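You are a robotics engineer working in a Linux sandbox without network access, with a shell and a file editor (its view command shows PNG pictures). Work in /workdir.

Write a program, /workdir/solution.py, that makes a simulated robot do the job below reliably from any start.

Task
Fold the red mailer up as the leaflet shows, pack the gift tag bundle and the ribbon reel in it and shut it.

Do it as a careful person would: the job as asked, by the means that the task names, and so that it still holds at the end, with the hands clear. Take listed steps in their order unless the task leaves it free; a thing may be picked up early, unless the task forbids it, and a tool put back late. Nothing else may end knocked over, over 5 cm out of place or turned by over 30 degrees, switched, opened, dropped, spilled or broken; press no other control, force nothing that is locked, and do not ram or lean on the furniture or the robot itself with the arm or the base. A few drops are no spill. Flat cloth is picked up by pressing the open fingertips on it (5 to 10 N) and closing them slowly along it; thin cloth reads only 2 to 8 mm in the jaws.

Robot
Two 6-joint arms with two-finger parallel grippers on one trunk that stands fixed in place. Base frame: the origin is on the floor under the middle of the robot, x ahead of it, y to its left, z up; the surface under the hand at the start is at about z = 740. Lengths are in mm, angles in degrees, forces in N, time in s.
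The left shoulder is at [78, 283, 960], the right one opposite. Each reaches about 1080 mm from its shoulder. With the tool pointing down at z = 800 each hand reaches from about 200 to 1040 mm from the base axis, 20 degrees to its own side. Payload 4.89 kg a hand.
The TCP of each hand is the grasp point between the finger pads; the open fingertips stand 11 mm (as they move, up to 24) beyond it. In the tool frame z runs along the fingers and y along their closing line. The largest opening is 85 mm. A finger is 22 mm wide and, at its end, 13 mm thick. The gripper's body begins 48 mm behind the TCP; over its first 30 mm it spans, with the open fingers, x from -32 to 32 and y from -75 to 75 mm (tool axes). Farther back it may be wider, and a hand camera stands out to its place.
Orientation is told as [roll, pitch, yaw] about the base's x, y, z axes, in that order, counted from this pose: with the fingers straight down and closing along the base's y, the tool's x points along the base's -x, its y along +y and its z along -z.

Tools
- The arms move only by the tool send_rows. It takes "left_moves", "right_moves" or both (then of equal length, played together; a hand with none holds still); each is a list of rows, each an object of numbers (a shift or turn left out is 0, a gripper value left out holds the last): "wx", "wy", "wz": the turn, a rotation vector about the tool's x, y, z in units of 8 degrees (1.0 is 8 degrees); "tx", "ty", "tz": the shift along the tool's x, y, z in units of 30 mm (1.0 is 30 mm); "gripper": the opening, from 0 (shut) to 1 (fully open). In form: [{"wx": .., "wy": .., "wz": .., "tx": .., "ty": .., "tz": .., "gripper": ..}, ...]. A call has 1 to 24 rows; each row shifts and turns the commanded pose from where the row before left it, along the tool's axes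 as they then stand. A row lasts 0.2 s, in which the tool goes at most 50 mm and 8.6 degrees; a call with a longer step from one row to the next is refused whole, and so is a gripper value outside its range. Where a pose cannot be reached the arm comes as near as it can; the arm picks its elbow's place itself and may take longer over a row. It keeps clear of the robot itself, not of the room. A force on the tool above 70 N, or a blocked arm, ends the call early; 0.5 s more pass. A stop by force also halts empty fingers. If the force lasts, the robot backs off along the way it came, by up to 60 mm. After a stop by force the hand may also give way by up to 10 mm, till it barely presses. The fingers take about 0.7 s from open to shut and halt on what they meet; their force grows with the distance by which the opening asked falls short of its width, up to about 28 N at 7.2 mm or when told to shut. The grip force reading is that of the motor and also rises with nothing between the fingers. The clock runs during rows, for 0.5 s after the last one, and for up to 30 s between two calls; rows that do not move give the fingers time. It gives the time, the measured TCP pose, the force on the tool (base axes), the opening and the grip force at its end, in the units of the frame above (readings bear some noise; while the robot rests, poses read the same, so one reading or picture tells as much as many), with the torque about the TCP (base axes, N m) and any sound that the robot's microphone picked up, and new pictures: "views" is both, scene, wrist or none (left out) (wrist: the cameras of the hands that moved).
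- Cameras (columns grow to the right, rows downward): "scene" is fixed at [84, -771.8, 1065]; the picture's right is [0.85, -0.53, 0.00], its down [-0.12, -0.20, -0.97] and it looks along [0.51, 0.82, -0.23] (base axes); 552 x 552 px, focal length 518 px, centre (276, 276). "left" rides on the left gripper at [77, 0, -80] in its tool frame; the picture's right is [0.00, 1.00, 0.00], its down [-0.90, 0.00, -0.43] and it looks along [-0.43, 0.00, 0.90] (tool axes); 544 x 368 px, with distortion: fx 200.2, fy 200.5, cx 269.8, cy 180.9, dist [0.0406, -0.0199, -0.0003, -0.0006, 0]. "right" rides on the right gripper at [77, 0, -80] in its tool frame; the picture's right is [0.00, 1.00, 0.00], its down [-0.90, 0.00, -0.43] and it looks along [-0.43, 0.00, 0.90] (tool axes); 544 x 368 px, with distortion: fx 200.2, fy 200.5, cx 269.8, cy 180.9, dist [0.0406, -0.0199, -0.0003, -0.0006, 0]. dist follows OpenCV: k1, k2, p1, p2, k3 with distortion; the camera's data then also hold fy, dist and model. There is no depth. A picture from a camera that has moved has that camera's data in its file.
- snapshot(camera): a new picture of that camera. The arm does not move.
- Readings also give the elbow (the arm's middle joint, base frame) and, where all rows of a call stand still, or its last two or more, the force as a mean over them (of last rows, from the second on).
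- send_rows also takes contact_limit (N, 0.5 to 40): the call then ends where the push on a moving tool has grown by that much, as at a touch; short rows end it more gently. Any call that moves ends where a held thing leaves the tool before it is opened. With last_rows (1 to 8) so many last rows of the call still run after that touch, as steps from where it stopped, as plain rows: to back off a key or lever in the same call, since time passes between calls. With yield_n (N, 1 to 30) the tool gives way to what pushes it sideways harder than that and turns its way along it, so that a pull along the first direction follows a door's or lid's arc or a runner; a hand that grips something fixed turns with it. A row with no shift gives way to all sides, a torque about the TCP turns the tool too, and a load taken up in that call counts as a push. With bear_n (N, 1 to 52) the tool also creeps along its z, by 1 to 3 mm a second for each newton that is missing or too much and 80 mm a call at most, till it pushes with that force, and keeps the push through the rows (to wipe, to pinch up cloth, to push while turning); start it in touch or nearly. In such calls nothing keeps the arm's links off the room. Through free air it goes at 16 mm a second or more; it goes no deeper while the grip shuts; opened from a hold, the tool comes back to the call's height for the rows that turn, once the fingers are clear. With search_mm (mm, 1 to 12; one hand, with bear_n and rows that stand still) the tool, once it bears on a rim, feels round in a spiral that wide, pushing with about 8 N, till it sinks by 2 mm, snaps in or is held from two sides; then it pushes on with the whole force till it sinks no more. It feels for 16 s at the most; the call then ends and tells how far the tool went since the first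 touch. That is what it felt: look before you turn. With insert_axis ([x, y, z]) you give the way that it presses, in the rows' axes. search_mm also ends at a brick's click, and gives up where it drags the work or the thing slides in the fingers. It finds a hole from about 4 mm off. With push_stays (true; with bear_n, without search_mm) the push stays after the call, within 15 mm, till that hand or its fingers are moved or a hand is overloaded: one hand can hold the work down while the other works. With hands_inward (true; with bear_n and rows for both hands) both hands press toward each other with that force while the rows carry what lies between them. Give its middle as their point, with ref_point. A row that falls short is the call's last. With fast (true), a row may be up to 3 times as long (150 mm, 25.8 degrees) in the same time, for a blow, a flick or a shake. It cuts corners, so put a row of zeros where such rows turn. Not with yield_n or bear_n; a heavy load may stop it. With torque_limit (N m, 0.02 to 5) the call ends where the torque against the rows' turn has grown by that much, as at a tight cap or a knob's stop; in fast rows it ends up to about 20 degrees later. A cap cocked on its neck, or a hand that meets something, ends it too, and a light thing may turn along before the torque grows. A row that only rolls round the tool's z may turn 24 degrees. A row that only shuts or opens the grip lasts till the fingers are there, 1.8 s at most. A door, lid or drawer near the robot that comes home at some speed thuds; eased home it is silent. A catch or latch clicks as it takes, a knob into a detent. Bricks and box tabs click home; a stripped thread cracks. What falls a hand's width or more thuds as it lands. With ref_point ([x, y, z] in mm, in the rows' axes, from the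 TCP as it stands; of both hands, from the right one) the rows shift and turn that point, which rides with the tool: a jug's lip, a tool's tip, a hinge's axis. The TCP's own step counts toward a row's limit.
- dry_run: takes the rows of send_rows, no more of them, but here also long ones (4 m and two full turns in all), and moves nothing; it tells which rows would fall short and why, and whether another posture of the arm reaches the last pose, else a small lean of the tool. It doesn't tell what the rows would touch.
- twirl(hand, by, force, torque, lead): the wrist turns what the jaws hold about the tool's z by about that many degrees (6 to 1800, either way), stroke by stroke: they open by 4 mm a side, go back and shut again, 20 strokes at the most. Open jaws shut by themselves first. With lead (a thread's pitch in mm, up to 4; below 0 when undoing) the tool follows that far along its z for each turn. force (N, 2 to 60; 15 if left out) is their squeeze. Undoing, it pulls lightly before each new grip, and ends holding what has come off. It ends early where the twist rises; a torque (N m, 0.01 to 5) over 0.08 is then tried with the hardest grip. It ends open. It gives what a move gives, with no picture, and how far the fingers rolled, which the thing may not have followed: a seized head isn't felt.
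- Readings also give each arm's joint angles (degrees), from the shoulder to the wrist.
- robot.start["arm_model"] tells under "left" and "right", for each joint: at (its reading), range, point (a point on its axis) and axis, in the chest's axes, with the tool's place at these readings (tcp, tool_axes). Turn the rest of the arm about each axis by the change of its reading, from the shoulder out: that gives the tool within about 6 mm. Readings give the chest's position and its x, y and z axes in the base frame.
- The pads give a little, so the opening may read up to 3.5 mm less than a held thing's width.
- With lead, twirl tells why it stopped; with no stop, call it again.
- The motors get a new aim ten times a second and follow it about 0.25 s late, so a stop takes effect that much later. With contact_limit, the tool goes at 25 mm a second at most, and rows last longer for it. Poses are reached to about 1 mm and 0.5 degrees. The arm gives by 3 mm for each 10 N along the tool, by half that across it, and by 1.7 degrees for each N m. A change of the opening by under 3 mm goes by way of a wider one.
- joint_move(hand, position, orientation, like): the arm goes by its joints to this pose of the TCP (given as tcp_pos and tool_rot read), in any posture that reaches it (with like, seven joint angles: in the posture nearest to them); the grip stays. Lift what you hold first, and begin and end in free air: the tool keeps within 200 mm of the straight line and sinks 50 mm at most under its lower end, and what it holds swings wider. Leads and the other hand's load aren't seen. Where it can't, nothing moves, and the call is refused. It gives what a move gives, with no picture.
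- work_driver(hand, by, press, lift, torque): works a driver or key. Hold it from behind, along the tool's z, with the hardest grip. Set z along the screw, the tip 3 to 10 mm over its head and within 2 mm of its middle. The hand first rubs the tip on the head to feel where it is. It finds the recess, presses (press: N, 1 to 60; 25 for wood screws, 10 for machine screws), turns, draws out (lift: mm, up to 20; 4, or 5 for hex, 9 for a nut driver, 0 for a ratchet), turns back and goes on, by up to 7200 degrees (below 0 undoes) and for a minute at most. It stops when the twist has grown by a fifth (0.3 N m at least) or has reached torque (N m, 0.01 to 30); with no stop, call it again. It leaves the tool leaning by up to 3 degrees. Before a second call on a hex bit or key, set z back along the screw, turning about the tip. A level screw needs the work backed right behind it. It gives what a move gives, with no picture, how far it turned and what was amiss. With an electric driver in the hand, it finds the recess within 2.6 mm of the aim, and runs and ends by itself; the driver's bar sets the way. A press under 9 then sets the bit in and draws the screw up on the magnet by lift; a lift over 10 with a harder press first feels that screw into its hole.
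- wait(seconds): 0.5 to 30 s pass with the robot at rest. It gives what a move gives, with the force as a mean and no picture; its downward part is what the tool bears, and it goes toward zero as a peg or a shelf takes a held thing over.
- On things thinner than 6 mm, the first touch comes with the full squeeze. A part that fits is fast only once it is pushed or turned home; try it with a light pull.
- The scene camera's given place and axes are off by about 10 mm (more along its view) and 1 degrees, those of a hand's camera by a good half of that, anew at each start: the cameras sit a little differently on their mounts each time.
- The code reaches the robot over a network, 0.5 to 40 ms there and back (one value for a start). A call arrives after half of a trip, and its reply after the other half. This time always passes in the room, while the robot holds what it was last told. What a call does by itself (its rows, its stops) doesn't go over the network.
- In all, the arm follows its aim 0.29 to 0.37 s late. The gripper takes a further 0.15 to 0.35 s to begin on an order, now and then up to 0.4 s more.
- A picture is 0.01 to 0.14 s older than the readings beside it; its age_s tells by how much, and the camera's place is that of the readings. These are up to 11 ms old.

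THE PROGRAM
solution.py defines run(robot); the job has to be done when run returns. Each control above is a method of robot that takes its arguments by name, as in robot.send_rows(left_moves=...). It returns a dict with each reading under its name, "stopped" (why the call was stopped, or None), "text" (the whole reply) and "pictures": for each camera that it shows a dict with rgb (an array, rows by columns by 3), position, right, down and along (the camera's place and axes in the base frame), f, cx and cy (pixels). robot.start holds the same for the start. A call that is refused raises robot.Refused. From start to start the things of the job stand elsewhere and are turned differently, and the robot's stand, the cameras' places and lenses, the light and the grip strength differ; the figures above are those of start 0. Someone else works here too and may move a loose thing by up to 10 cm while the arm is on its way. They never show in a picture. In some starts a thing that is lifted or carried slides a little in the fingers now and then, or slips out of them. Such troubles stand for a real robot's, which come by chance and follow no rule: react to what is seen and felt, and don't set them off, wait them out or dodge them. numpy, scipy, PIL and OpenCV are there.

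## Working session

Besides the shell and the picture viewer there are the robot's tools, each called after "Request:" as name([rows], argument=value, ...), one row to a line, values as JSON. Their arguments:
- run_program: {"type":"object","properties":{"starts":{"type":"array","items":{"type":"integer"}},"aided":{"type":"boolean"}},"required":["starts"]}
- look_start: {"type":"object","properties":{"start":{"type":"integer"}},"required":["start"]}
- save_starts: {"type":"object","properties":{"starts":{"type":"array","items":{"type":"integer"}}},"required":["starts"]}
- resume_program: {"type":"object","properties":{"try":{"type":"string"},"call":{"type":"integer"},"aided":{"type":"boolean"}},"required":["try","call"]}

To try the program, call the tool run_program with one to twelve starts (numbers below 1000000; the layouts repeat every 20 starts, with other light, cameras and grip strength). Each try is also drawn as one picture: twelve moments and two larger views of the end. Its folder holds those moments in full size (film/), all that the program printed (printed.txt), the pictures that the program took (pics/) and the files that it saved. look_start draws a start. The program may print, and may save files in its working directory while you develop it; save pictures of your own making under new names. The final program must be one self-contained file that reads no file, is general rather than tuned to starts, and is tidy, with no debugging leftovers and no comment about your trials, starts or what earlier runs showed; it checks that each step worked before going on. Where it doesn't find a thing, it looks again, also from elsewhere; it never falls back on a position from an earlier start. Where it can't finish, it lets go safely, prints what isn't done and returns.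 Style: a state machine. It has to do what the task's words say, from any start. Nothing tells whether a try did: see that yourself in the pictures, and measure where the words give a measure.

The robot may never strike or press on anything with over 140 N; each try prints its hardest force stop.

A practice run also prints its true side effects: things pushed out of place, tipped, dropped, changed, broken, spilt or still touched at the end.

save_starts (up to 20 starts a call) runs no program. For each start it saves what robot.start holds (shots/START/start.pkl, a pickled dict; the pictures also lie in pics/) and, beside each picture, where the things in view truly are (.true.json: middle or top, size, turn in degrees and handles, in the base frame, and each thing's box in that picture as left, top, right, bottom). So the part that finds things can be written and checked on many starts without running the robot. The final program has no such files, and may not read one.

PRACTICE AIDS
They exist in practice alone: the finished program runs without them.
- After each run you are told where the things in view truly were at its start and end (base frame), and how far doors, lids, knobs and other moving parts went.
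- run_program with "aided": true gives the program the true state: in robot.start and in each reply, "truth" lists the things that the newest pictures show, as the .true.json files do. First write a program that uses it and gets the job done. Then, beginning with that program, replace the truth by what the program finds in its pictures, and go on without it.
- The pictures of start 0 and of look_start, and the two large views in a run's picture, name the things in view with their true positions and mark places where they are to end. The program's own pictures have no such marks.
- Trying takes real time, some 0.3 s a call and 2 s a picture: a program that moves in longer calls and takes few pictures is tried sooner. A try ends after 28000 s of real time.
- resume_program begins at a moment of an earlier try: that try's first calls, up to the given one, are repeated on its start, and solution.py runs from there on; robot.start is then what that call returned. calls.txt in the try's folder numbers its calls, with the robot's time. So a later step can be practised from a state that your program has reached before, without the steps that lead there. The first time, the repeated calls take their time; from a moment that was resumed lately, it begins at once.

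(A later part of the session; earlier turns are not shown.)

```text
truly, parts that move: red mailer left inner wall turns from 90 (shut) to 0 (open) degrees: 0.3 at the start, -0.1 to 0.3 on the way, -0.1 at the end; red mailer left wall top turns from 90 (shut) to 0 (open) degrees: 0.2 at the start, -0.2 to 0.2 on the way, -0.1 at the end; red mailer left outer wall turns from 90 (shut) to 0 (open) degrees: -0.7 at the start, -0.7 to 0.3 on the way, 0.1 at the end; red mailer left back ear turns from 90 (shut) to 0 (open) degrees: -0 at the start, -0 to 0.2 on the way, 0.2 at the end; red mailer left lid wing turns from 90 (shut) to 0 (open) degrees: -0 at the start, -0 to -0 on the way, 0 at the end; red mailer left front ear turns from 90 (shut) to 0 (open) degrees: -0 at the start, -6.1 to -0 on the way, -0.7 at the end; red mailer right inner wall turns from 90 (shut) to 0 (open) degrees: 0 at the start, 0 to 0.1 on the way, 0.1 at the end; red mailer right back ear turns from 90 (shut) to 0 (open) degrees: 0.4 at the start, 0.3 to 0.4 on the way, 0.3 at the end

start 5: the program ran to its end; ended at 1683 s after 549 calls; force stops 0; side effects: none; picture: runs/068_start5/film.png
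truly, at the start (base frame, mm): red mailer middle [514.0, -97.0, 741.0], turned -88.0 degrees; gift tag bundle middle [454.0, 215.0, 748.0], turned -24.0 degrees; red mailer inside top [518.0, -97.0, 742.0], turned -88.0 degrees; ribbon reel middle [391.0, -356.0, 749.0], turned 78.0 degrees; red mailer left inner wall middle [507.0, 73.0, 741.0], turned to 0.3 degrees (shut 90.0, open 0.0); red mailer left wall top middle [509.0, 43.0, 741.0], turned to 0.2 degrees (shut 90.0, open 0.0); red mailer left outer wall middle [510.0, 12.0, 742.0], turned to -0.7 degrees (shut 90.0, open 0.0); red mailer left back ear middle [588.0, 7.0, 742.0], turned to -0.0 degrees (shut 90.0, open 0.0); red mailer left lid wing middle [669.0, 3.0, 742.0], turned to -0.0 degrees (shut 90.0, open 0.0); red mailer left front ear middle [432.0, 0.0, 742.0], turned to -0.0 degrees (shut 90.0, open 0.0); backing card middle [654.0, -690.0, 796.0], turned -90.0 degrees; mountain card middle [606.0, -690.0, 796.0], turned -90.0 degrees; red mailer back wall middle [594.0, -94.0, 741.0], turned to -0.0 degrees (shut 90.0, open 0.0); snow card middle [558.0, -690.0, 796.0], turned -90.0 degrees; red mailer lid middle [672.0, -90.0, 742.0], turned to 0.6 degrees (shut 90.0, open 0.0); red mailer front wall middle [435.0, -100.0, 741.0], turned to 0.1 degrees (shut 90.0, open 0.0)
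truly, at the end (base frame, mm): red mailer middle [541.0, -136.0, 741.0], turned -76.0 degrees; gift tag bundle middle [454.0, 215.0, 748.0], turned -24.0 degrees; red mailer inside top [545.0, -135.0, 742.0], turned -76.0 degrees; ribbon reel middle [456.0, -404.0, 749.0], turned -156.0 degrees; red mailer right front ear middle [506.0, -248.0, 766.0], turned to -0.2 degrees (shut 90.0, open 0.0); red mailer right outer wall middle [567.0, -243.0, 741.0], turned to 0.1 degrees (shut 90.0, open 0.0); red mailer left back ear middle [593.0, -20.0, 741.0], turned to 0.1 degrees (shut 90.0, open 0.0); red mailer left front ear middle [459.0, -53.0, 766.0], turned to -0.2 degrees (shut 90.0, open 0.0); red mailer right wall top middle [574.0, -273.0, 741.0], turned to -0.1 degrees (shut 90.0, open 0.0); red mailer front wall middle [482.0, -151.0, 767.0], turned to 70.5 degrees (shut 90.0, open 0.0); red mailer left outer wall middle [515.0, -30.0, 741.0], turned to 0.1 degrees (shut 90.0, open 0.0); red mailer left wall top middle [508.0, 0.0, 741.0], turned to -0.1 degrees (shut 90.0, open 0.0); red mailer right inner wall middle [581.0, -302.0, 741.0], turned to -0.1 degrees (shut 90.0, open 0.0); red mailer right back ear middle [640.0, -216.0, 741.0], turned to 0.1 degrees (shut 90.0, open 0.0); red mailer left inner wall middle [501.0, 29.0, 741.0], turned to -0.0 degrees (shut 90.0, open 0.0); red mailer left lid wing middle [674.0, -8.0, 742.0], turned to -0.1 degrees (shut 90.0, open 0.0)
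truly, parts that move: red mailer left inner wall turns from 90 (shut) to 0 (open) degrees: 0.3 at the start, 0 to 0.3 on the way, -0 at the end; red mailer left wall top turns from 90 (shut) to 0 (open) degrees: 0.2 at the start, -0.1 to 0.2 on the way, -0.1 at the end; red mailer left outer wall turns from 90 (shut) to 0 (open) degrees: -0.7 at the start, -0.7 to 0.2 on the way, 0.1 at the end; red mailer left back ear turns from 90 (shut) to 0 (open) degrees: -0 at the start, -0 to 0.1 on the way, 0.1 at the end; red mailer left lid wing turns from 90 (shut) to 0 (open) degrees: -0 at the start, -0.1 to -0 on the way, -0.1 at the end; red mailer left front ear turns from 90 (shut) to 0 (open) degrees: -0 at the start, -13 to -0 on the way, -0.2 at the end; red mailer back wall turns from 90 (shut) to 0 (open) degrees: -0 at the start, -0.1 to 0.9 on the way, -0 at the end; red mailer lid turns from 90 (shut) to 0 (open) degrees: 0.6 at the start, 0.2 to 1.5 on the way, 1.5 at the end
free_mailer: the card is not between the fingers
fold_front: the mailer has been moved
Not done: fold_front and the steps after it.

start 25: the program ran to its end; ended at 161 s after 91 calls; force stops 0; side effects: none; picture: runs/068_start25/film.png
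truly, at the start (base frame, mm): red mailer middle [516.0, -97.0, 741.0], turned -88.0 degrees; gift tag bundle middle [454.0, 215.0, 748.0], turned -24.0 degrees; red mailer inside top [520.0, -96.0, 742.0], turned -88.0 degrees; ribbon reel middle [391.0, -356.0, 749.0], turned 78.0 degrees; red mailer left inner wall middle [509.0, 74.0, 741.0], turned to 0.3 degrees (shut 90.0, open 0.0); red mailer left wall top middle [510.0, 44.0, 741.0], turned to 0.2 degrees (shut 90.0, open 0.0); red mailer left outer wall middle [511.0, 13.0, 742.0], turned to -0.7 degrees (shut 90.0, open 0.0); red mailer left back ear middle [589.0, 7.0, 742.0], turned to -0.0 degrees (shut 90.0, open 0.0); red mailer right inner wall middle [522.0, -267.0, 741.0], turned to 0.0 degrees (shut 90.0, open 0.0); red mailer left front ear middle [434.0, 1.0, 742.0], turned to -0.0 degrees (shut 90.0, open 0.0); red mailer right wall top middle [521.0, -237.0, 741.0], turned to 0.0 degrees (shut 90.0, open 0.0); red mailer left lid wing middle [671.0, 3.0, 742.0], turned to -0.0 degrees (shut 90.0, open 0.0); red mailer right outer wall middle [520.0, -206.0, 741.0], turned to 0.3 degrees (shut 90.0, open 0.0); red mailer right back ear middle [597.0, -194.0, 741.0], turned to 0.4 degrees (shut 90.0, open 0.0); red mailer right front ear middle [442.0, -200.0, 741.0], turned to 0.4 degrees (shut 90.0, open 0.0); red mailer right lid wing middle [678.0, -184.0, 741.0], turned to -0.0 degrees (shut 90.0, open 0.0)
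truly, at the end (base frame, mm): red mailer middle [409.0, -1.0, 741.0], turned -90.0 degrees; gift tag bundle middle [452.0, 296.0, 748.0], turned -1.0 degrees; red mailer inside top [413.0, -1.0, 742.0], turned -90.0 degrees; ribbon reel middle [391.0, -356.0, 749.0], turned 78.0 degrees; red mailer right front ear middle [351.0, -102.0, 767.0], turned to -0.6 degrees (shut 90.0, open 0.0); red mailer right wall top middle [409.0, -142.0, 741.0], turned to -0.0 degrees (shut 90.0, open 0.0); red mailer right outer wall middle [409.0, -111.0, 741.0], turned to 0.1 degrees (shut 90.0, open 0.0); red mailer left back ear middle [487.0, 99.0, 741.0], turned to 0.1 degrees (shut 90.0, open 0.0); red mailer right inner wall middle [409.0, -172.0, 741.0], turned to 0.0 degrees (shut 90.0, open 0.0); red mailer left lid wing middle [569.0, 92.0, 741.0], turned to 0.0 degrees (shut 90.0, open 0.0); red mailer right back ear middle [487.0, -102.0, 741.0], turned to 0.7 degrees (shut 90.0, open 0.0); red mailer left outer wall middle [410.0, 108.0, 741.0], turned to 0.2 degrees (shut 90.0, open 0.0); red mailer left wall top middle [410.0, 139.0, 741.0], turned to -0.0 degrees (shut 90.0, open 0.0); red mailer left inner wall middle [410.0, 169.0, 741.0], turned to -0.0 degrees (shut 90.0, open 0.0); red mailer front wall middle [352.0, -1.0, 768.0], turned to 76.0 degrees (shut 90.0, open 0.0); red mailer back wall middle [489.0, -2.0, 741.0], turned to 0.0 degrees (shut 90.0, open 0.0)
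truly, parts that move: red mailer left inner wall turns from 90 (shut) to 0 (open) degrees: 0.3 at the start, -0 to 0.3 on the way, -0 at the end; red mailer left wall top turns from 90 (shut) to 0 (open) degrees: 0.2 at the start, -0.2 to 0.2 on the way, -0 at the end; red mailer left outer wall turns from 90 (shut) to 0 (open) degrees: -0.7 at the start, -0.7 to 0.2 on the way, 0.2 at the end; red mailer left back ear turns from 90 (shut) to 0 (open) degrees: -0 at the start, -0 to 0.1 on the way, 0.1 at the end; red mailer right inner wall turns from 90 (shut) to 0 (open) degrees: 0 at the start, 0 to 0.1 on the way, 0 at the end; red mailer left front ear turns from 90 (shut) to 0 (open) degrees: -0 at the start, -7.4 to -0 on the way, -0.6 at the end; red mailer right wall top turns from 90 (shut) to 0 (open) degrees: 0 at the start, 0 to 0.1 on the way, -0 at the end; red mailer left lid wing turns from 90 (shut) to 0 (open) degrees: -0 at the start, -0 to -0 on the way, 0 at the end

start 45: the program ran to its end; ended at 157 s after 92 calls; force stops 0; side effects: none; picture: runs/068_start45/film.png
truly, at the start (base frame, mm): red mailer middle [515.0, -97.0, 741.0], turned -88.0 degrees; gift tag bundle middle [454.0, 215.0, 748.0], turned -24.0 degrees; red mailer inside top [519.0, -96.0, 742.0], turned -88.0 degrees; ribbon reel middle [391.0, -355.0, 749.0], turned 78.0 degrees; snow card middle [558.0, -690.0, 796.0], turned -90.0 degrees; mountain card middle [606.0, -690.0, 796.0], turned -90.0 degrees; backing card middle [654.0, -690.0, 796.0], turned -90.0 degrees; red mailer left inner wall middle [508.0, 74.0, 741.0], turned to 0.3 degrees (shut 90.0, open 0.0); village card middle [510.0, -690.0, 796.0], turned -90.0 degrees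; red mailer left wall top middle [509.0, 44.0, 741.0], turned to 0.2 degrees (shut 90.0, open 0.0); red mailer right inner wall middle [522.0, -267.0, 741.0], turned to 0.0 degrees (shut 90.0, open 0.0); red mailer left outer wall middle [510.0, 13.0, 741.0], turned to -0.6 degrees (shut 90.0, open 0.0); card holder middle [582.0, -690.0, 754.0], turned -90.0 degrees; red mailer left back ear middle [588.0, 7.0, 742.0], turned to -0.0 degrees (shut 90.0, open 0.0); red mailer right wall top middle [521.0, -237.0, 741.0], turned to 0.0 degrees (shut 90.0, open 0.0); red mailer left front ear middle [433.0, 1.0, 742.0], turned to -0.0 degrees (shut 90.0, open 0.0)
truly, at the end (base frame, mm): red mailer middle [417.0, -1.0, 741.0], turned -90.0 degrees; gift tag bundle middle [459.0, 295.0, 748.0], turned -1.0 degrees; red mailer inside top [421.0, -1.0, 742.0], turned -90.0 degrees; ribbon reel middle [391.0, -355.0, 749.0], turned 78.0 degrees; red mailer right front ear middle [357.0, -102.0, 767.0], turned to -1.1 degrees (shut 90.0, open 0.0); red mailer left back ear middle [495.0, 99.0, 741.0], turned to 0.2 degrees (shut 90.0, open 0.0); red mailer right wall top middle [416.0, -142.0, 741.0], turned to 0.0 degrees (shut 90.0, open 0.0); red mailer right outer wall middle [416.0, -111.0, 741.0], turned to 0.1 degrees (shut 90.0, open 0.0); red mailer right inner wall middle [416.0, -172.0, 741.0], turned to 0.1 degrees (shut 90.0, open 0.0); red mailer left lid wing middle [576.0, 91.0, 741.0], turned to 0.0 degrees (shut 90.0, open 0.0); red mailer right back ear middle [494.0, -102.0, 741.0], turned to 0.7 degrees (shut 90.0, open 0.0); red mailer left outer wall middle [417.0, 108.0, 741.0], turned to 0.2 degrees (shut 90.0, open 0.0); red mailer left wall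 top middle [417.0, 139.0, 741.0], turned to -0.1 degrees (shut 90.0, open 0.0); red mailer left inner wall middle [417.0, 169.0, 741.0], turned to -0.0 degrees (shut 90.0, open 0.0); red mailer front wall middle [358.0, -1.0, 768.0], turned to 74.6 degrees (shut 90.0, open 0.0); red mailer back wall middle [496.0, -2.0, 741.0], turned to -0.0 degrees (shut 90.0, open 0.0)
truly, parts that move: red mailer left inner wall turns from 90 (shut) to 0 (open) degrees: 0.3 at the start, -0 to 0.3 on the way, -0 at the end; red mailer left wall top turns from 90 (shut) to 0 (open) degrees: 0.2 at the start, -0.2 to 0.2 on the way, -0.1 at the end; red mailer right inner wall turns from 90 (shut) to 0 (open) degrees: 0 at the start, 0 to 0.1 on the way, 0.1 at the end; red mailer left outer wall turns from 90 (shut) to 0 (open) degrees: -0.6 at the start, -0.7 to 0.2 on the way, 0.2 at the end; red mailer left back ear turns from 90 (shut) to 0 (open) degrees: -0 at the start, -0 to 0.2 on the way, 0.2 at the end; red mailer right wall top turns from 90 (shut) to 0 (open) degrees: 0 at the start, 0 to 0.1 on the way, 0 at the end; red mailer left front ear turns from 90 (shut) to 0 (open) degrees: -0 at the start, -3.1 to -0 on the way, -1.1 at the end; red mailer right outer wall turns from 90 (shut) to 0 (open) degrees: 0.3 at the start, 0.1 to 0.6 on the way, 0.1 at the end

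start 65: the program ran to its end; ended at 142 s after 84 calls; force stops 0; side effects: none; picture: runs/068_start65/film.png
truly, at the start (base frame, mm): red mailer middle [516.0, -96.0, 741.0], turned -88.0 degrees; gift tag bundle middle [454.0, 215.0, 748.0], turned -24.0 degrees; red mailer inside top [520.0, -96.0, 742.0], turned -88.0 degrees; ribbon reel middle [391.0, -355.0, 749.0], turned 78.0 degrees; red mailer left lid wing middle [671.0, 4.0, 742.0], turned to -0.0 degrees (shut 90.0, open 0.0); red mailer left back ear middle [590.0, 7.0, 742.0], turned to -0.0 degrees (shut 90.0, open 0.0); red mailer left inner wall middle [509.0, 74.0, 741.0], turned to 0.3 degrees (shut 90.0, open 0.0); red mailer left wall top middle [510.0, 44.0, 741.0], turned to 0.2 degrees (shut 90.0, open 0.0); red mailer left outer wall middle [511.0, 13.0, 742.0], turned to -0.7 degrees (shut 90.0, open 0.0); red mailer lid middle [674.0, -90.0, 742.0], turned to 0.7 degrees (shut 90.0, open 0.0); red mailer back wall middle [595.0, -93.0, 741.0], turned to -0.1 degrees (shut 90.0, open 0.0); red mailer tuck flap middle [749.0, -87.0, 744.0], turned to 1.9 degrees (shut 90.0, open 0.0); red mailer left front ear middle [434.0, 1.0, 742.0], turned to -0.0 degrees (shut 90.0, open 0.0); mailer leaflet middle [849.0, -128.0, 873.0], turned -82.0 degrees; red mailer right inner wall middle [523.0, -267.0, 741.0], turned to 0.0 degrees (shut 90.0, open 0.0); red mailer right lid wing middle [679.0, -183.0, 741.0], turned to -0.0 degrees (shut 90.0, open 0.0)
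truly, at the end (base frame, mm): red mailer middle [414.0, -1.0, 741.0], turned -90.0 degrees; gift tag bundle middle [454.0, 295.0, 748.0], turned -1.0 degrees; red mailer inside top [418.0, -1.0, 742.0], turned -90.0 degrees; ribbon reel middle [391.0, -355.0, 749.0], turned 78.0 degrees; red mailer right front ear middle [357.0, -102.0, 767.0], turned to -0.5 degrees (shut 90.0, open 0.0); red mailer right wall top middle [415.0, -141.0, 741.0], turned to 0.0 degrees (shut 90.0, open 0.0); red mailer right outer wall middle [415.0, -111.0, 741.0], turned to 0.2 degrees (shut 90.0, open 0.0); red mailer left back ear middle [492.0, 100.0, 741.0], turned to 0.0 degrees (shut 90.0, open 0.0); red mailer right inner wall middle [415.0, -171.0, 741.0], turned to 0.1 degrees (shut 90.0, open 0.0); red mailer left lid wing middle [573.0, 93.0, 741.0], turned to 0.0 degrees (shut 90.0, open 0.0); red mailer right back ear middle [492.0, -101.0, 741.0], turned to 0.6 degrees (shut 90.0, open 0.0); red mailer left outer wall middle [414.0, 108.0, 741.0], turned to 0.2 degrees (shut 90.0, open 0.0); red mailer left wall top middle [414.0, 139.0, 741.0], turned to 0.0 degrees (shut 90.0, open 0.0); red mailer left inner wall middle [414.0, 169.0, 741.0], turned to 0.0 degrees (shut 90.0, open 0.0); red mailer front wall middle [357.0, -1.0, 768.0], turned to 76.0 degrees (shut 90.0, open 0.0); red mailer back wall middle [494.0, -1.0, 741.0], turned to -0.0 degrees (shut 90.0, open 0.0)
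truly, parts that move: red mailer left lid wing turns from 90 (shut) to 0 (open) degrees: -0 at the start, -0 to -0 on the way, 0 at the end; red mailer left back ear turns from 90 (shut) to 0 (open) degrees: -0 at the start, -0 to -0 on the way, 0 at the end; red mailer left inner wall turns from 90 (shut) to 0 (open) degrees: 0.3 at the start, 0 to 0.3 on the way, 0 at the end; red mailer left wall top turns from 90 (shut) to 0 (open) degrees: 0.2 at the start, -0.2 to 0.2 on the way, 0 at the end; red mailer left outer wall turns from 90 (shut) to 0 (open) degrees: -0.7 at the start, -0.7 to 0.5 on the way, 0.2 at the end; red mailer lid turns from 90 (shut) to 0 (open) degrees: 0.7 at the start, -0.3 to 0.9 on the way, -0.1 at the end; red mailer back wall turns from 90 (shut) to 0 (open) degrees: -0.1 at the start, -0.1 to 0.8 on the way, -0 at the end; red mailer tuck flap turns from 90 (shut) to 0 (open) degrees: 1.9 at the start, -0.5 to 2 on the way, 0.4 at the end

start 105: the program ran to its end; ended at 231 s after 128 calls; force stops 0; side effects: none; picture: runs/068_start105/film.png
truly, at the start (base frame, mm): red mailer middle [516.0, -96.0, 741.0], turned -88.0 degrees; gift tag bundle middle [454.0, 215.0, 748.0], turned -24.0 degrees; red mailer inside top [520.0, -96.0, 742.0], turned -88.0 degrees; ribbon reel middle [391.0, -355.0, 749.0], turned 78.0 degrees; red mailer right inner wall middle [523.0, -267.0, 741.0], turned to 0.0 degrees (shut 90.0, open 0.0); red mailer right wall top middle [521.0, -236.0, 741.0], turned to 0.0 degrees (shut 90.0, open 0.0); red mailer left inner wall middle [509.0, 74.0, 741.0], turned to 0.3 degrees (shut 90.0, open 0.0); red mailer left wall top middle [510.0, 44.0, 741.0], turned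 to 0.2 degrees (shut 90.0, open 0.0); red mailer right back ear middle [598.0, -194.0, 741.0], turned to 0.4 degrees (shut 90.0, open 0.0); red mailer left back ear middle [589.0, 7.0, 742.0], turned to -0.0 degrees (shut 90.0, open 0.0); red mailer left outer wall middle [511.0, 13.0, 741.0], turned to -0.6 degrees (shut 90.0, open 0.0); red mailer right outer wall middle [520.0, -206.0, 741.0], turned to 0.3 degrees (shut 90.0, open 0.0); red mailer right lid wing middle [678.0, -183.0, 742.0], turned to -0.0 degrees (shut 90.0, open 0.0); backing card middle [654.0, -690.0, 796.0], turned -90.0 degrees; mountain card middle [606.0, -690.0, 796.0], turned -90.0 degrees; snow card middle [558.0, -690.0, 796.0], turned -90.0 degrees
truly, at the end (base frame, mm): red mailer middle [416.0, 2.0, 741.0], turned -90.0 degrees; gift tag bundle middle [453.0, 295.0, 748.0], turned -1.0 degrees; red mailer inside top [420.0, 2.0, 742.0], turned -90.0 degrees; ribbon reel middle [437.0, -376.0, 749.0], turned -156.0 degrees; red mailer right front ear middle [358.0, -99.0, 767.0], turned to -0.4 degrees (shut 90.0, open 0.0); red mailer right wall top middle [416.0, -139.0, 741.0], turned to 0.1 degrees (shut 90.0, open 0.0); red mailer right outer wall middle [416.0, -108.0, 741.0], turned to 0.2 degrees (shut 90.0, open 0.0); red mailer left back ear middle [493.0, 103.0, 741.0], turned to 0.1 degrees (shut 90.0, open 0.0); red mailer right inner wall middle [416.0, -169.0, 741.0], turned to 0.1 degrees (shut 90.0, open 0.0); red mailer left lid wing middle [574.0, 96.0, 741.0], turned to 0.1 degrees (shut 90.0, open 0.0); red mailer right back ear middle [494.0, -99.0, 741.0], turned to 0.6 degrees (shut 90.0, open 0.0); red mailer left outer wall middle [415.0, 111.0,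 741.0], turned to 0.1 degrees (shut 90.0, open 0.0); red mailer left wall top middle [415.0, 142.0, 741.0], turned to 0.1 degrees (shut 90.0, open 0.0); red mailer left inner wall middle [415.0, 172.0, 741.0], turned to 0.2 degrees (shut 90.0, open 0.0); red mailer front wall middle [358.0, 2.0, 768.0], turned to 76.9 degrees (shut 90.0, open 0.0); red mailer back wall middle [495.0, 2.0, 741.0], turned to 0.0 degrees (shut 90.0, open 0.0)
truly, parts that move: red mailer right inner wall turns from 90 (shut) to 0 (open) degrees: 0 at the start, 0 to 0.1 on the way, 0.1 at the end; red mailer right wall top turns from 90 (shut) to 0 (open) degrees: 0 at the start, 0 to 0.1 on the way, 0.1 at the end; red mailer left inner wall turns from 90 (shut) to 0 (open) degrees: 0.3 at the start, 0.2 to 0.3 on the way, 0.2 at the end; red mailer left wall top turns from 90 (shut) to 0 (open) degrees: 0.2 at the start, 0.1 to 0.2 on the way, 0.1 at the end; red mailer right back ear turns from 90 (shut) to 0 (open) degrees: 0.4 at the start, 0.4 to 0.6 on the way, 0.6 at the end; red mailer left back ear turns from 90 (shut) to 0 (open) degrees: -0 at the start, -0 to 0.1 on the way, 0.1 at the end; red mailer left outer wall turns from 90 (shut) to 0 (open) degrees: -0.6 at the start, -0.7 to 0.2 on the way, 0.1 at the end; red mailer right outer wall turns from 90 (shut) to 0 (open) degrees: 0.3 at the start, -0.1 to 0.5 on the way, 0.2 at the end
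free_mailer: the card is not between the fingers

start 125: the program ran to its end; ended at 156 s after 90 calls; force stops 0; side effects: none; picture: runs/068_start125/film.png
truly, at the start (base frame, mm): red mailer middle [516.0, -97.0, 741.0], turned -88.0 degrees; gift tag bundle middle [454.0, 215.0, 748.0], turned -24.0 degrees; red mailer inside top [520.0, -96.0, 742.0], turned -88.0 degrees; ribbon reel middle [391.0, -356.0, 749.0], turned 78.0 degrees; red mailer left inner wall middle [509.0, 74.0, 741.0], turned to 0.3 degrees (shut 90.0, open 0.0); red mailer left wall top middle [510.0, 44.0, 741.0], turned to 0.2 degrees (shut 90.0, open 0.0); red mailer left outer wall middle [511.0, 13.0, 742.0], turned to -0.7 degrees (shut 90.0, open 0.0); red mailer left back ear middle [589.0, 7.0, 742.0], turned to -0.0 degrees (shut 90.0, open 0.0); red mailer right inner wall middle [522.0, -267.0, 741.0], turned to 0.0 degrees (shut 90.0, open 0.0); red mailer right wall top middle [521.0, -237.0, 741.0], turned to 0.0 degrees (shut 90.0, open 0.0); red mailer left lid wing middle [671.0, 3.0, 742.0], turned to -0.0 degrees (shut 90.0, open 0.0); red mailer left front ear middle [434.0, 1.0, 742.0], turned to -0.0 degrees (shut 90.0, open 0.0); red mailer right outer wall middle [520.0, -206.0, 741.0], turned to 0.3 degrees (shut 90.0, open 0.0); red mailer right front ear middle [442.0, -200.0, 741.0], turned to 0.4 degrees (shut 90.0, open 0.0); red mailer back wall middle [595.0, -93.0, 741.0], turned to -0.1 degrees (shut 90.0, open 0.0); red mailer right back ear middle [597.0, -194.0, 741.0], turned to 0.4 degrees (shut 90.0, open 0.0)
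truly, at the end (base frame, mm): red mailer middle [414.0, -1.0, 741.0], turned -90.0 degrees; gift tag bundle middle [458.0, 296.0, 748.0], turned -2.0 degrees; red mailer inside top [418.0, -1.0, 742.0], turned -90.0 degrees; ribbon reel middle [391.0, -356.0, 749.0], turned 78.0 degrees; red mailer right front ear middle [356.0, -101.0, 767.0], turned to -0.6 degrees (shut 90.0, open 0.0); red mailer right wall top middle [414.0, -141.0, 741.0], turned to 0.1 degrees (shut 90.0, open 0.0); red mailer right outer wall middle [414.0, -110.0, 741.0], turned to 0.4 degrees (shut 90.0, open 0.0); red mailer left back ear middle [492.0, 100.0, 741.0], turned to 0.0 degrees (shut 90.0, open 0.0); red mailer right inner wall middle [414.0, -171.0, 742.0], turned to 0.2 degrees (shut 90.0, open 0.0); red mailer left lid wing middle [573.0, 92.0, 741.0], turned to 0.0 degrees (shut 90.0, open 0.0); red mailer right back ear middle [492.0, -102.0, 741.0], turned to 0.8 degrees (shut 90.0, open 0.0); red mailer left outer wall middle [414.0, 109.0, 741.0], turned to 0.0 degrees (shut 90.0, open 0.0); red mailer left wall top middle [414.0, 139.0, 741.0], turned to -0.1 degrees (shut 90.0, open 0.0); red mailer left inner wall middle [414.0, 170.0, 741.0], turned to 0.0 degrees (shut 90.0, open 0.0); red mailer front wall middle [356.0, -1.0, 768.0], turned to 76.2 degrees (shut 90.0, open 0.0); red mailer back wall middle [494.0, -1.0, 741.0], turned to -0.0 degrees (shut 90.0, open 0.0)
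truly, parts that move: red mailer left inner wall turns from 90 (shut) to 0 (open) degrees: 0.3 at the start, 0 to 0.3 on the way, 0 at the end; red mailer left wall top turns from 90 (shut) to 0 (open) degrees: 0.2 at the start, -0.2 to 0.2 on the way, -0.1 at the end; red mailer left outer wall turns from 90 (shut) to 0 (open) degrees: -0.7 at the start, -0.7 to 0.2 on the way, 0 at the end; red mailer left back ear turns from 90 (shut) to 0 (open) degrees: -0 at the start, -0 to -0 on the way, 0 at the end; red mailer right inner wall turns from 90 (shut) to 0 (open) degrees: 0 at the start, 0 to 0.3 on the way, 0.2 at the end; red mailer right wall top turns from 90 (shut) to 0 (open) degrees: 0 at the start, 0 to 0.2 on the way, 0.1 at the end; red mailer left lid wing turns from 90 (shut) to 0 (open) degrees: -0 at the start, -0 to -0 on the way, 0 at the end; red mailer left front ear turns from 90 (shut) to 0 (open) degrees: -0 at the start, -8.5 to -0 on the way, -0.6 at the end

start 140: the program ran to its end; ended at 237 s after 108 calls; force stops 0; side effects: none; picture: runs/068_start140/film.png
truly, at the start (base frame, mm): red mailer middle [680.0, 227.0, 742.0], turned -99.0 degrees; gift tag bundle middle [520.0, 401.0, 748.0], turned 109.0 degrees; red mailer inside top [684.0, 227.0, 743.0], turned -99.0 degrees; ribbon reel middle [642.0, -355.0, 749.0], turned 62.0 degrees; red mailer left front ear middle [618.0, 338.0, 742.0], turned to -0.0 degrees (shut 90.0, open 0.0); red mailer left wall top middle [701.0, 366.0, 742.0], turned to -0.0 degrees (shut 90.0, open 0.0); red mailer left inner wall middle [706.0, 396.0, 742.0], turned to -0.0 degrees (shut 90.0, open 0.0); red mailer left outer wall middle [697.0, 335.0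, 742.0], turned to -0.0 degrees (shut 90.0, open 0.0); red mailer front wall middle [602.0, 239.0, 741.0], turned to 0.0 degrees (shut 90.0, open 0.0); red mailer left back ear middle [772.0, 315.0, 743.0], turned to 0.0 degrees (shut 90.0, open 0.0); red mailer right inner wall middle [654.0, 59.0, 742.0], turned to -0.0 degrees (shut 90.0, open 0.0); red mailer right front ear middle [588.0, 140.0, 741.0], turned to 0.1 degrees (shut 90.0, open 0.0); red mailer back wall middle [759.0, 215.0, 742.0], turned to 0.1 degrees (shut 90.0, open 0.0); red mailer right wall top middle [659.0, 89.0, 742.0], turned to -0.0 degrees (shut 90.0, open 0.0); red mailer right outer wall middle [663.0, 119.0, 742.0], turned to -0.0 degrees (shut 90.0, open 0.0); red mailer left lid wing middle [851.0, 296.0, 743.0], turned to -0.0 degrees (shut 90.0, open 0.0)
truly, at the end (base frame, mm): red mailer middle [562.0, -1.0, 741.0], turned -90.0 degrees; gift tag bundle middle [486.0, 444.0, 748.0], turned 180.0 degrees; red mailer inside top [566.0, -1.0, 742.0], turned -90.0 degrees; ribbon reel middle [642.0, -355.0, 749.0], turned 62.0 degrees; red mailer right front ear middle [505.0, -102.0, 767.0], turned to -0.3 degrees (shut 90.0, open 0.0); red mailer left back ear middle [640.0, 100.0, 741.0], turned to 0.6 degrees (shut 90.0, open 0.0); red mailer right wall top middle [563.0, -141.0, 741.0], turned to 0.1 degrees (shut 90.0, open 0.0); red mailer right outer wall middle [563.0, -110.0, 741.0], turned to 0.1 degrees (shut 90.0, open 0.0); red mailer right inner wall middle [563.0, -171.0, 741.0], turned to 0.0 degrees (shut 90.0, open 0.0); red mailer left lid wing middle [721.0, 93.0, 741.0], turned to 0.0 degrees (shut 90.0, open 0.0); red mailer left outer wall middle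 [562.0, 108.0, 741.0], turned to 0.4 degrees (shut 90.0, open 0.0); red mailer right back ear middle [640.0, -101.0, 741.0], turned to 0.2 degrees (shut 90.0, open 0.0); red mailer left wall top middle [562.0, 139.0, 741.0], turned to 0.1 degrees (shut 90.0, open 0.0); red mailer left inner wall middle [561.0, 169.0, 742.0], turned to 0.1 degrees (shut 90.0, open 0.0); red mailer front wall middle [505.0, -1.0, 768.0], turned to 76.7 degrees (shut 90.0, open 0.0); red mailer back wall middle [642.0, -1.0, 741.0], turned to -0.0 degrees (shut 90.0, open 0.0)
truly, parts that move: red mailer left front ear turns from 90 (shut) to 0 (open) degrees: -0 at the start, -10.6 to -0 on the way, -0.3 at the end; red mailer left wall top turns from 90 (shut) to 0 (open) degrees: -0 at the start, -0 to 0.1 on the way, 0.1 at the end; red mailer left inner wall turns from 90 (shut) to 0 (open) degrees: -0 at the start, -0 to 0.1 on the way, 0.1 at the end; red mailer left outer wall turns from 90 (shut) to 0 (open) degrees: -0 at the start, -0 to 0.4 on the way, 0.4 at the end; red mailer front wall turns from 90 (shut) to 0 (open) degrees: 0 at the start, 0 to 143.1 on the way, 76.7 at the end; red mailer left back ear turns from 90 (shut) to 0 (open) degrees: 0 at the start, 0 to 0.6 on the way, 0.6 at the end; red mailer right inner wall turns from 90 (shut) to 0 (open) degrees: -0 at the start, -0 to -0 on the way, 0 at the end; red mailer right front ear turns from 90 (shut) to 0 (open) degrees: 0.1 at the start, -10.6 to 0.1 on the way, -0.3 at the end

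start 80: the program ran to its end; ended at 248 s after 113 calls; force stops 0; side effects: none; picture: runs/068_start80/film.png
truly, at the start (base frame, mm): red mailer middle [680.0, 227.0, 742.0], turned -99.0 degrees; gift tag bundle middle [520.0, 401.0, 748.0], turned 109.0 degrees; red mailer inside top [684.0, 227.0, 743.0], turned -99.0 degrees; ribbon reel middle [642.0, -355.0, 749.0], turned 62.0 degrees; red mailer left front ear middle [618.0, 338.0, 742.0], turned to -0.0 degrees (shut 90.0, open 0.0); red mailer right inner wall middle [654.0, 59.0, 742.0], turned to -0.0 degrees (shut 90.0, open 0.0); red mailer right wall top middle [659.0, 89.0, 742.0], turned to -0.0 degrees (shut 90.0, open 0.0); red mailer front wall middle [602.0, 239.0, 741.0], turned to 0.0 degrees (shut 90.0, open 0.0); red mailer right outer wall middle [663.0, 119.0, 742.0], turned to -0.0 degrees (shut 90.0, open 0.0); red mailer left wall top middle [701.0, 366.0, 742.0], turned to -0.0 degrees (shut 90.0, open 0.0); red mailer left outer wall middle [697.0, 335.0, 742.0], turned to -0.0 degrees (shut 90.0, open 0.0); red mailer left inner wall middle [706.0, 396.0, 742.0], turned to -0.0 degrees (shut 90.0, open 0.0); red mailer right back ear middle [742.0, 116.0, 742.0], turned to -0.0 degrees (shut 90.0, open 0.0); red mailer right front ear middle [588.0, 140.0, 741.0], turned to 0.1 degrees (shut 90.0, open 0.0); red mailer right lid wing middle [823.0, 111.0, 743.0], turned to -0.0 degrees (shut 90.0, open 0.0); red mailer left back ear middle [772.0, 315.0, 743.0], turned to 0.0 degrees (shut 90.0, open 0.0)
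truly, at the end (base frame, mm): red mailer middle [563.0, -1.0, 741.0], turned -90.0 degrees; gift tag bundle middle [487.0, 444.0, 748.0], turned -179.0 degrees; red mailer inside top [567.0, -1.0, 742.0], turned -90.0 degrees; ribbon reel middle [642.0, -355.0, 749.0], turned 62.0 degrees; red mailer right front ear middle [507.0, -102.0, 767.0], turned to -0.4 degrees (shut 90.0, open 0.0); red mailer right wall top middle [564.0, -141.0, 741.0], turned to 0.1 degrees (shut 90.0, open 0.0); red mailer right outer wall middle [564.0, -110.0, 741.0], turned to 0.3 degrees (shut 90.0, open 0.0); red mailer left back ear middle [640.0, 100.0, 741.0], turned to 0.1 degrees (shut 90.0, open 0.0); red mailer right inner wall middle [564.0, -171.0, 742.0], turned to 0.0 degrees (shut 90.0, open 0.0); red mailer left lid wing middle [722.0, 94.0, 741.0], turned to 0.1 degrees (shut 90.0, open 0.0); red mailer right back ear middle [642.0, -101.0, 741.0], turned to 0.1 degrees (shut 90.0, open 0.0); red mailer left outer wall middle [563.0, 109.0, 741.0], turned to 0.5 degrees (shut 90.0, open 0.0); red mailer left wall top middle [562.0, 139.0, 742.0], turned to 0.3 degrees (shut 90.0, open 0.0); red mailer left inner wall middle [562.0, 169.0, 742.0], turned to 0.2 degrees (shut 90.0, open 0.0); red mailer front wall middle [506.0, -1.0, 768.0], turned to 77.1 degrees (shut 90.0, open 0.0); red mailer back wall middle [643.0, 0.0, 741.0], turned to -0.0 degrees (shut 90.0, open 0.0)
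truly, parts that move: red mailer left front ear turns from 90 (shut) to 0 (open) degrees: -0 at the start, -11.1 to -0 on the way, -0.4 at the end; red mailer right inner wall turns from 90 (shut) to 0 (open) degrees: -0 at the start, -0 to -0 on the way, 0 at the end; red mailer right wall top turns from 90 (shut) to 0 (open) degrees: -0 at the start, -0 to 0.1 on the way, 0.1 at the end; red mailer front wall turns from 90 (shut) to 0 (open) degrees: 0 at the start, 0 to 143.4 on the way, 77.1 at the end; red mailer right outer wall turns from 90 (shut) to 0 (open) degrees: -0 at the start, -0 to 0.4 on the way, 0.3 at the end; red mailer left wall top turns from 90 (shut) to 0 (open) degrees: -0 at the start, -0 to 0.3 on the way, 0.3 at the end; red mailer left outer wall turns from 90 (shut) to 0 (open) degrees: -0 at the start, -0 to 0.8 on the way, 0.5 at the end; red mailer left inner wall turns from 90 (shut) to 0 (open) degrees: -0 at the start, -0 to 0.2 on the way, 0.2 at the end

start 100: the program ran to its end; ended at 248 s after 112 calls; force stops 0; side effects: none; picture: runs/068_start100/film.png
truly, at the start (base frame, mm): red mailer middle [680.0, 227.0, 742.0], turned -99.0 degrees; gift tag bundle middle [520.0, 402.0, 748.0], turned 109.0 degrees; red mailer inside top [684.0, 227.0, 743.0], turned -99.0 degrees; ribbon reel middle [642.0, -355.0, 749.0], turned 62.0 degrees; red mailer left front ear middle [618.0, 339.0, 742.0], turned to -0.0 degrees (shut 90.0, open 0.0); red mailer front wall middle [602.0, 239.0, 741.0], turned to 0.0 degrees (shut 90.0, open 0.0); red mailer right inner wall middle [654.0, 59.0, 742.0], turned to -0.0 degrees (shut 90.0, open 0.0); red mailer left wall top middle [701.0, 366.0,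 742.0], turned to -0.0 degrees (shut 90.0, open 0.0); red mailer left inner wall middle [706.0, 396.0, 742.0], turned to -0.0 degrees (shut 90.0, open 0.0); red mailer left outer wall middle [696.0, 336.0, 742.0], turned to -0.0 degrees (shut 90.0, open 0.0); red mailer right wall top middle [659.0, 89.0, 742.0], turned to -0.0 degrees (shut 90.0, open 0.0); red mailer right front ear middle [588.0, 140.0, 741.0], turned to 0.1 degrees (shut 90.0, open 0.0); red mailer right outer wall middle [663.0, 119.0, 742.0], turned to -0.0 degrees (shut 90.0, open 0.0); red mailer right back ear middle [742.0, 116.0, 742.0], turned to -0.0 degrees (shut 90.0, open 0.0)
truly, at the end (base frame, mm): red mailer middle [566.0, -1.0, 741.0], turned -90.0 degrees; gift tag bundle middle [488.0, 444.0, 748.0], turned -180.0 degrees; red mailer inside top [570.0, -1.0, 742.0], turned -90.0 degrees; ribbon reel middle [642.0, -355.0, 749.0], turned 62.0 degrees; red mailer right front ear middle [509.0, -102.0, 767.0], turned to -1.2 degrees (shut 90.0, open 0.0); red mailer right wall top middle [566.0, -141.0, 741.0], turned to 0.1 degrees (shut 90.0, open 0.0); red mailer left back ear middle [643.0, 100.0, 741.0], turned to 0.0 degrees (shut 90.0, open 0.0); red mailer right outer wall middle [566.0, -111.0, 741.0], turned to 0.2 degrees (shut 90.0, open 0.0); red mailer right inner wall middle [566.0, -172.0, 741.0], turned to 0.0 degrees (shut 90.0, open 0.0); red mailer left lid wing middle [725.0, 93.0, 741.0], turned to 0.0 degrees (shut 90.0, open 0.0); red mailer right back ear middle [643.0, -102.0, 741.0], turned to 0.2 degrees (shut 90.0, open 0.0); red mailer left outer wall middle [566.0, 108.0, 741.0], turned to 0.4 degrees (shut 90.0, open 0.0); red mailer left wall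 top middle [566.0, 139.0, 741.0], turned to 0.1 degrees (shut 90.0, open 0.0); red mailer left inner wall middle [566.0, 169.0, 742.0], turned to 0.1 degrees (shut 90.0, open 0.0); red mailer front wall middle [509.0, -1.0, 768.0], turned to 78.1 degrees (shut 90.0, open 0.0); red mailer back wall middle [645.0, -1.0, 741.0], turned to -0.1 degrees (shut 90.0, open 0.0)
truly, parts that move: red mailer left front ear turns from 90 (shut) to 0 (open) degrees: -0 at the start, -15.1 to -0 on the way, -1.2 at the end; red mailer front wall turns from 90 (shut) to 0 (open) degrees: 0 at the start, -0.1 to 145.3 on the way, 78.1 at the end; red mailer right inner wall turns from 90 (shut) to 0 (open) degrees: -0 at the start, -0 to -0 on the way, 0 at the end; red mailer left wall top turns from 90 (shut) to 0 (open) degrees: -0 at the start, -0 to 0.1 on the way, 0.1 at the end; red mailer left inner wall turns from 90 (shut) to 0 (open) degrees: -0 at the start, -0 to 0.1 on the way, 0.1 at the end; red mailer left outer wall turns from 90 (shut) to 0 (open) degrees: -0 at the start, -0 to 0.6 on the way, 0.4 at the end; red mailer right wall top turns from 90 (shut) to 0 (open) degrees: -0 at the start, -0 to 0.1 on the way, 0.1 at the end; red mailer right front ear turns from 90 (shut) to 0 (open) degrees: 0.1 at the start, -15.1 to 0.1 on the way, -1.2 at the end
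```

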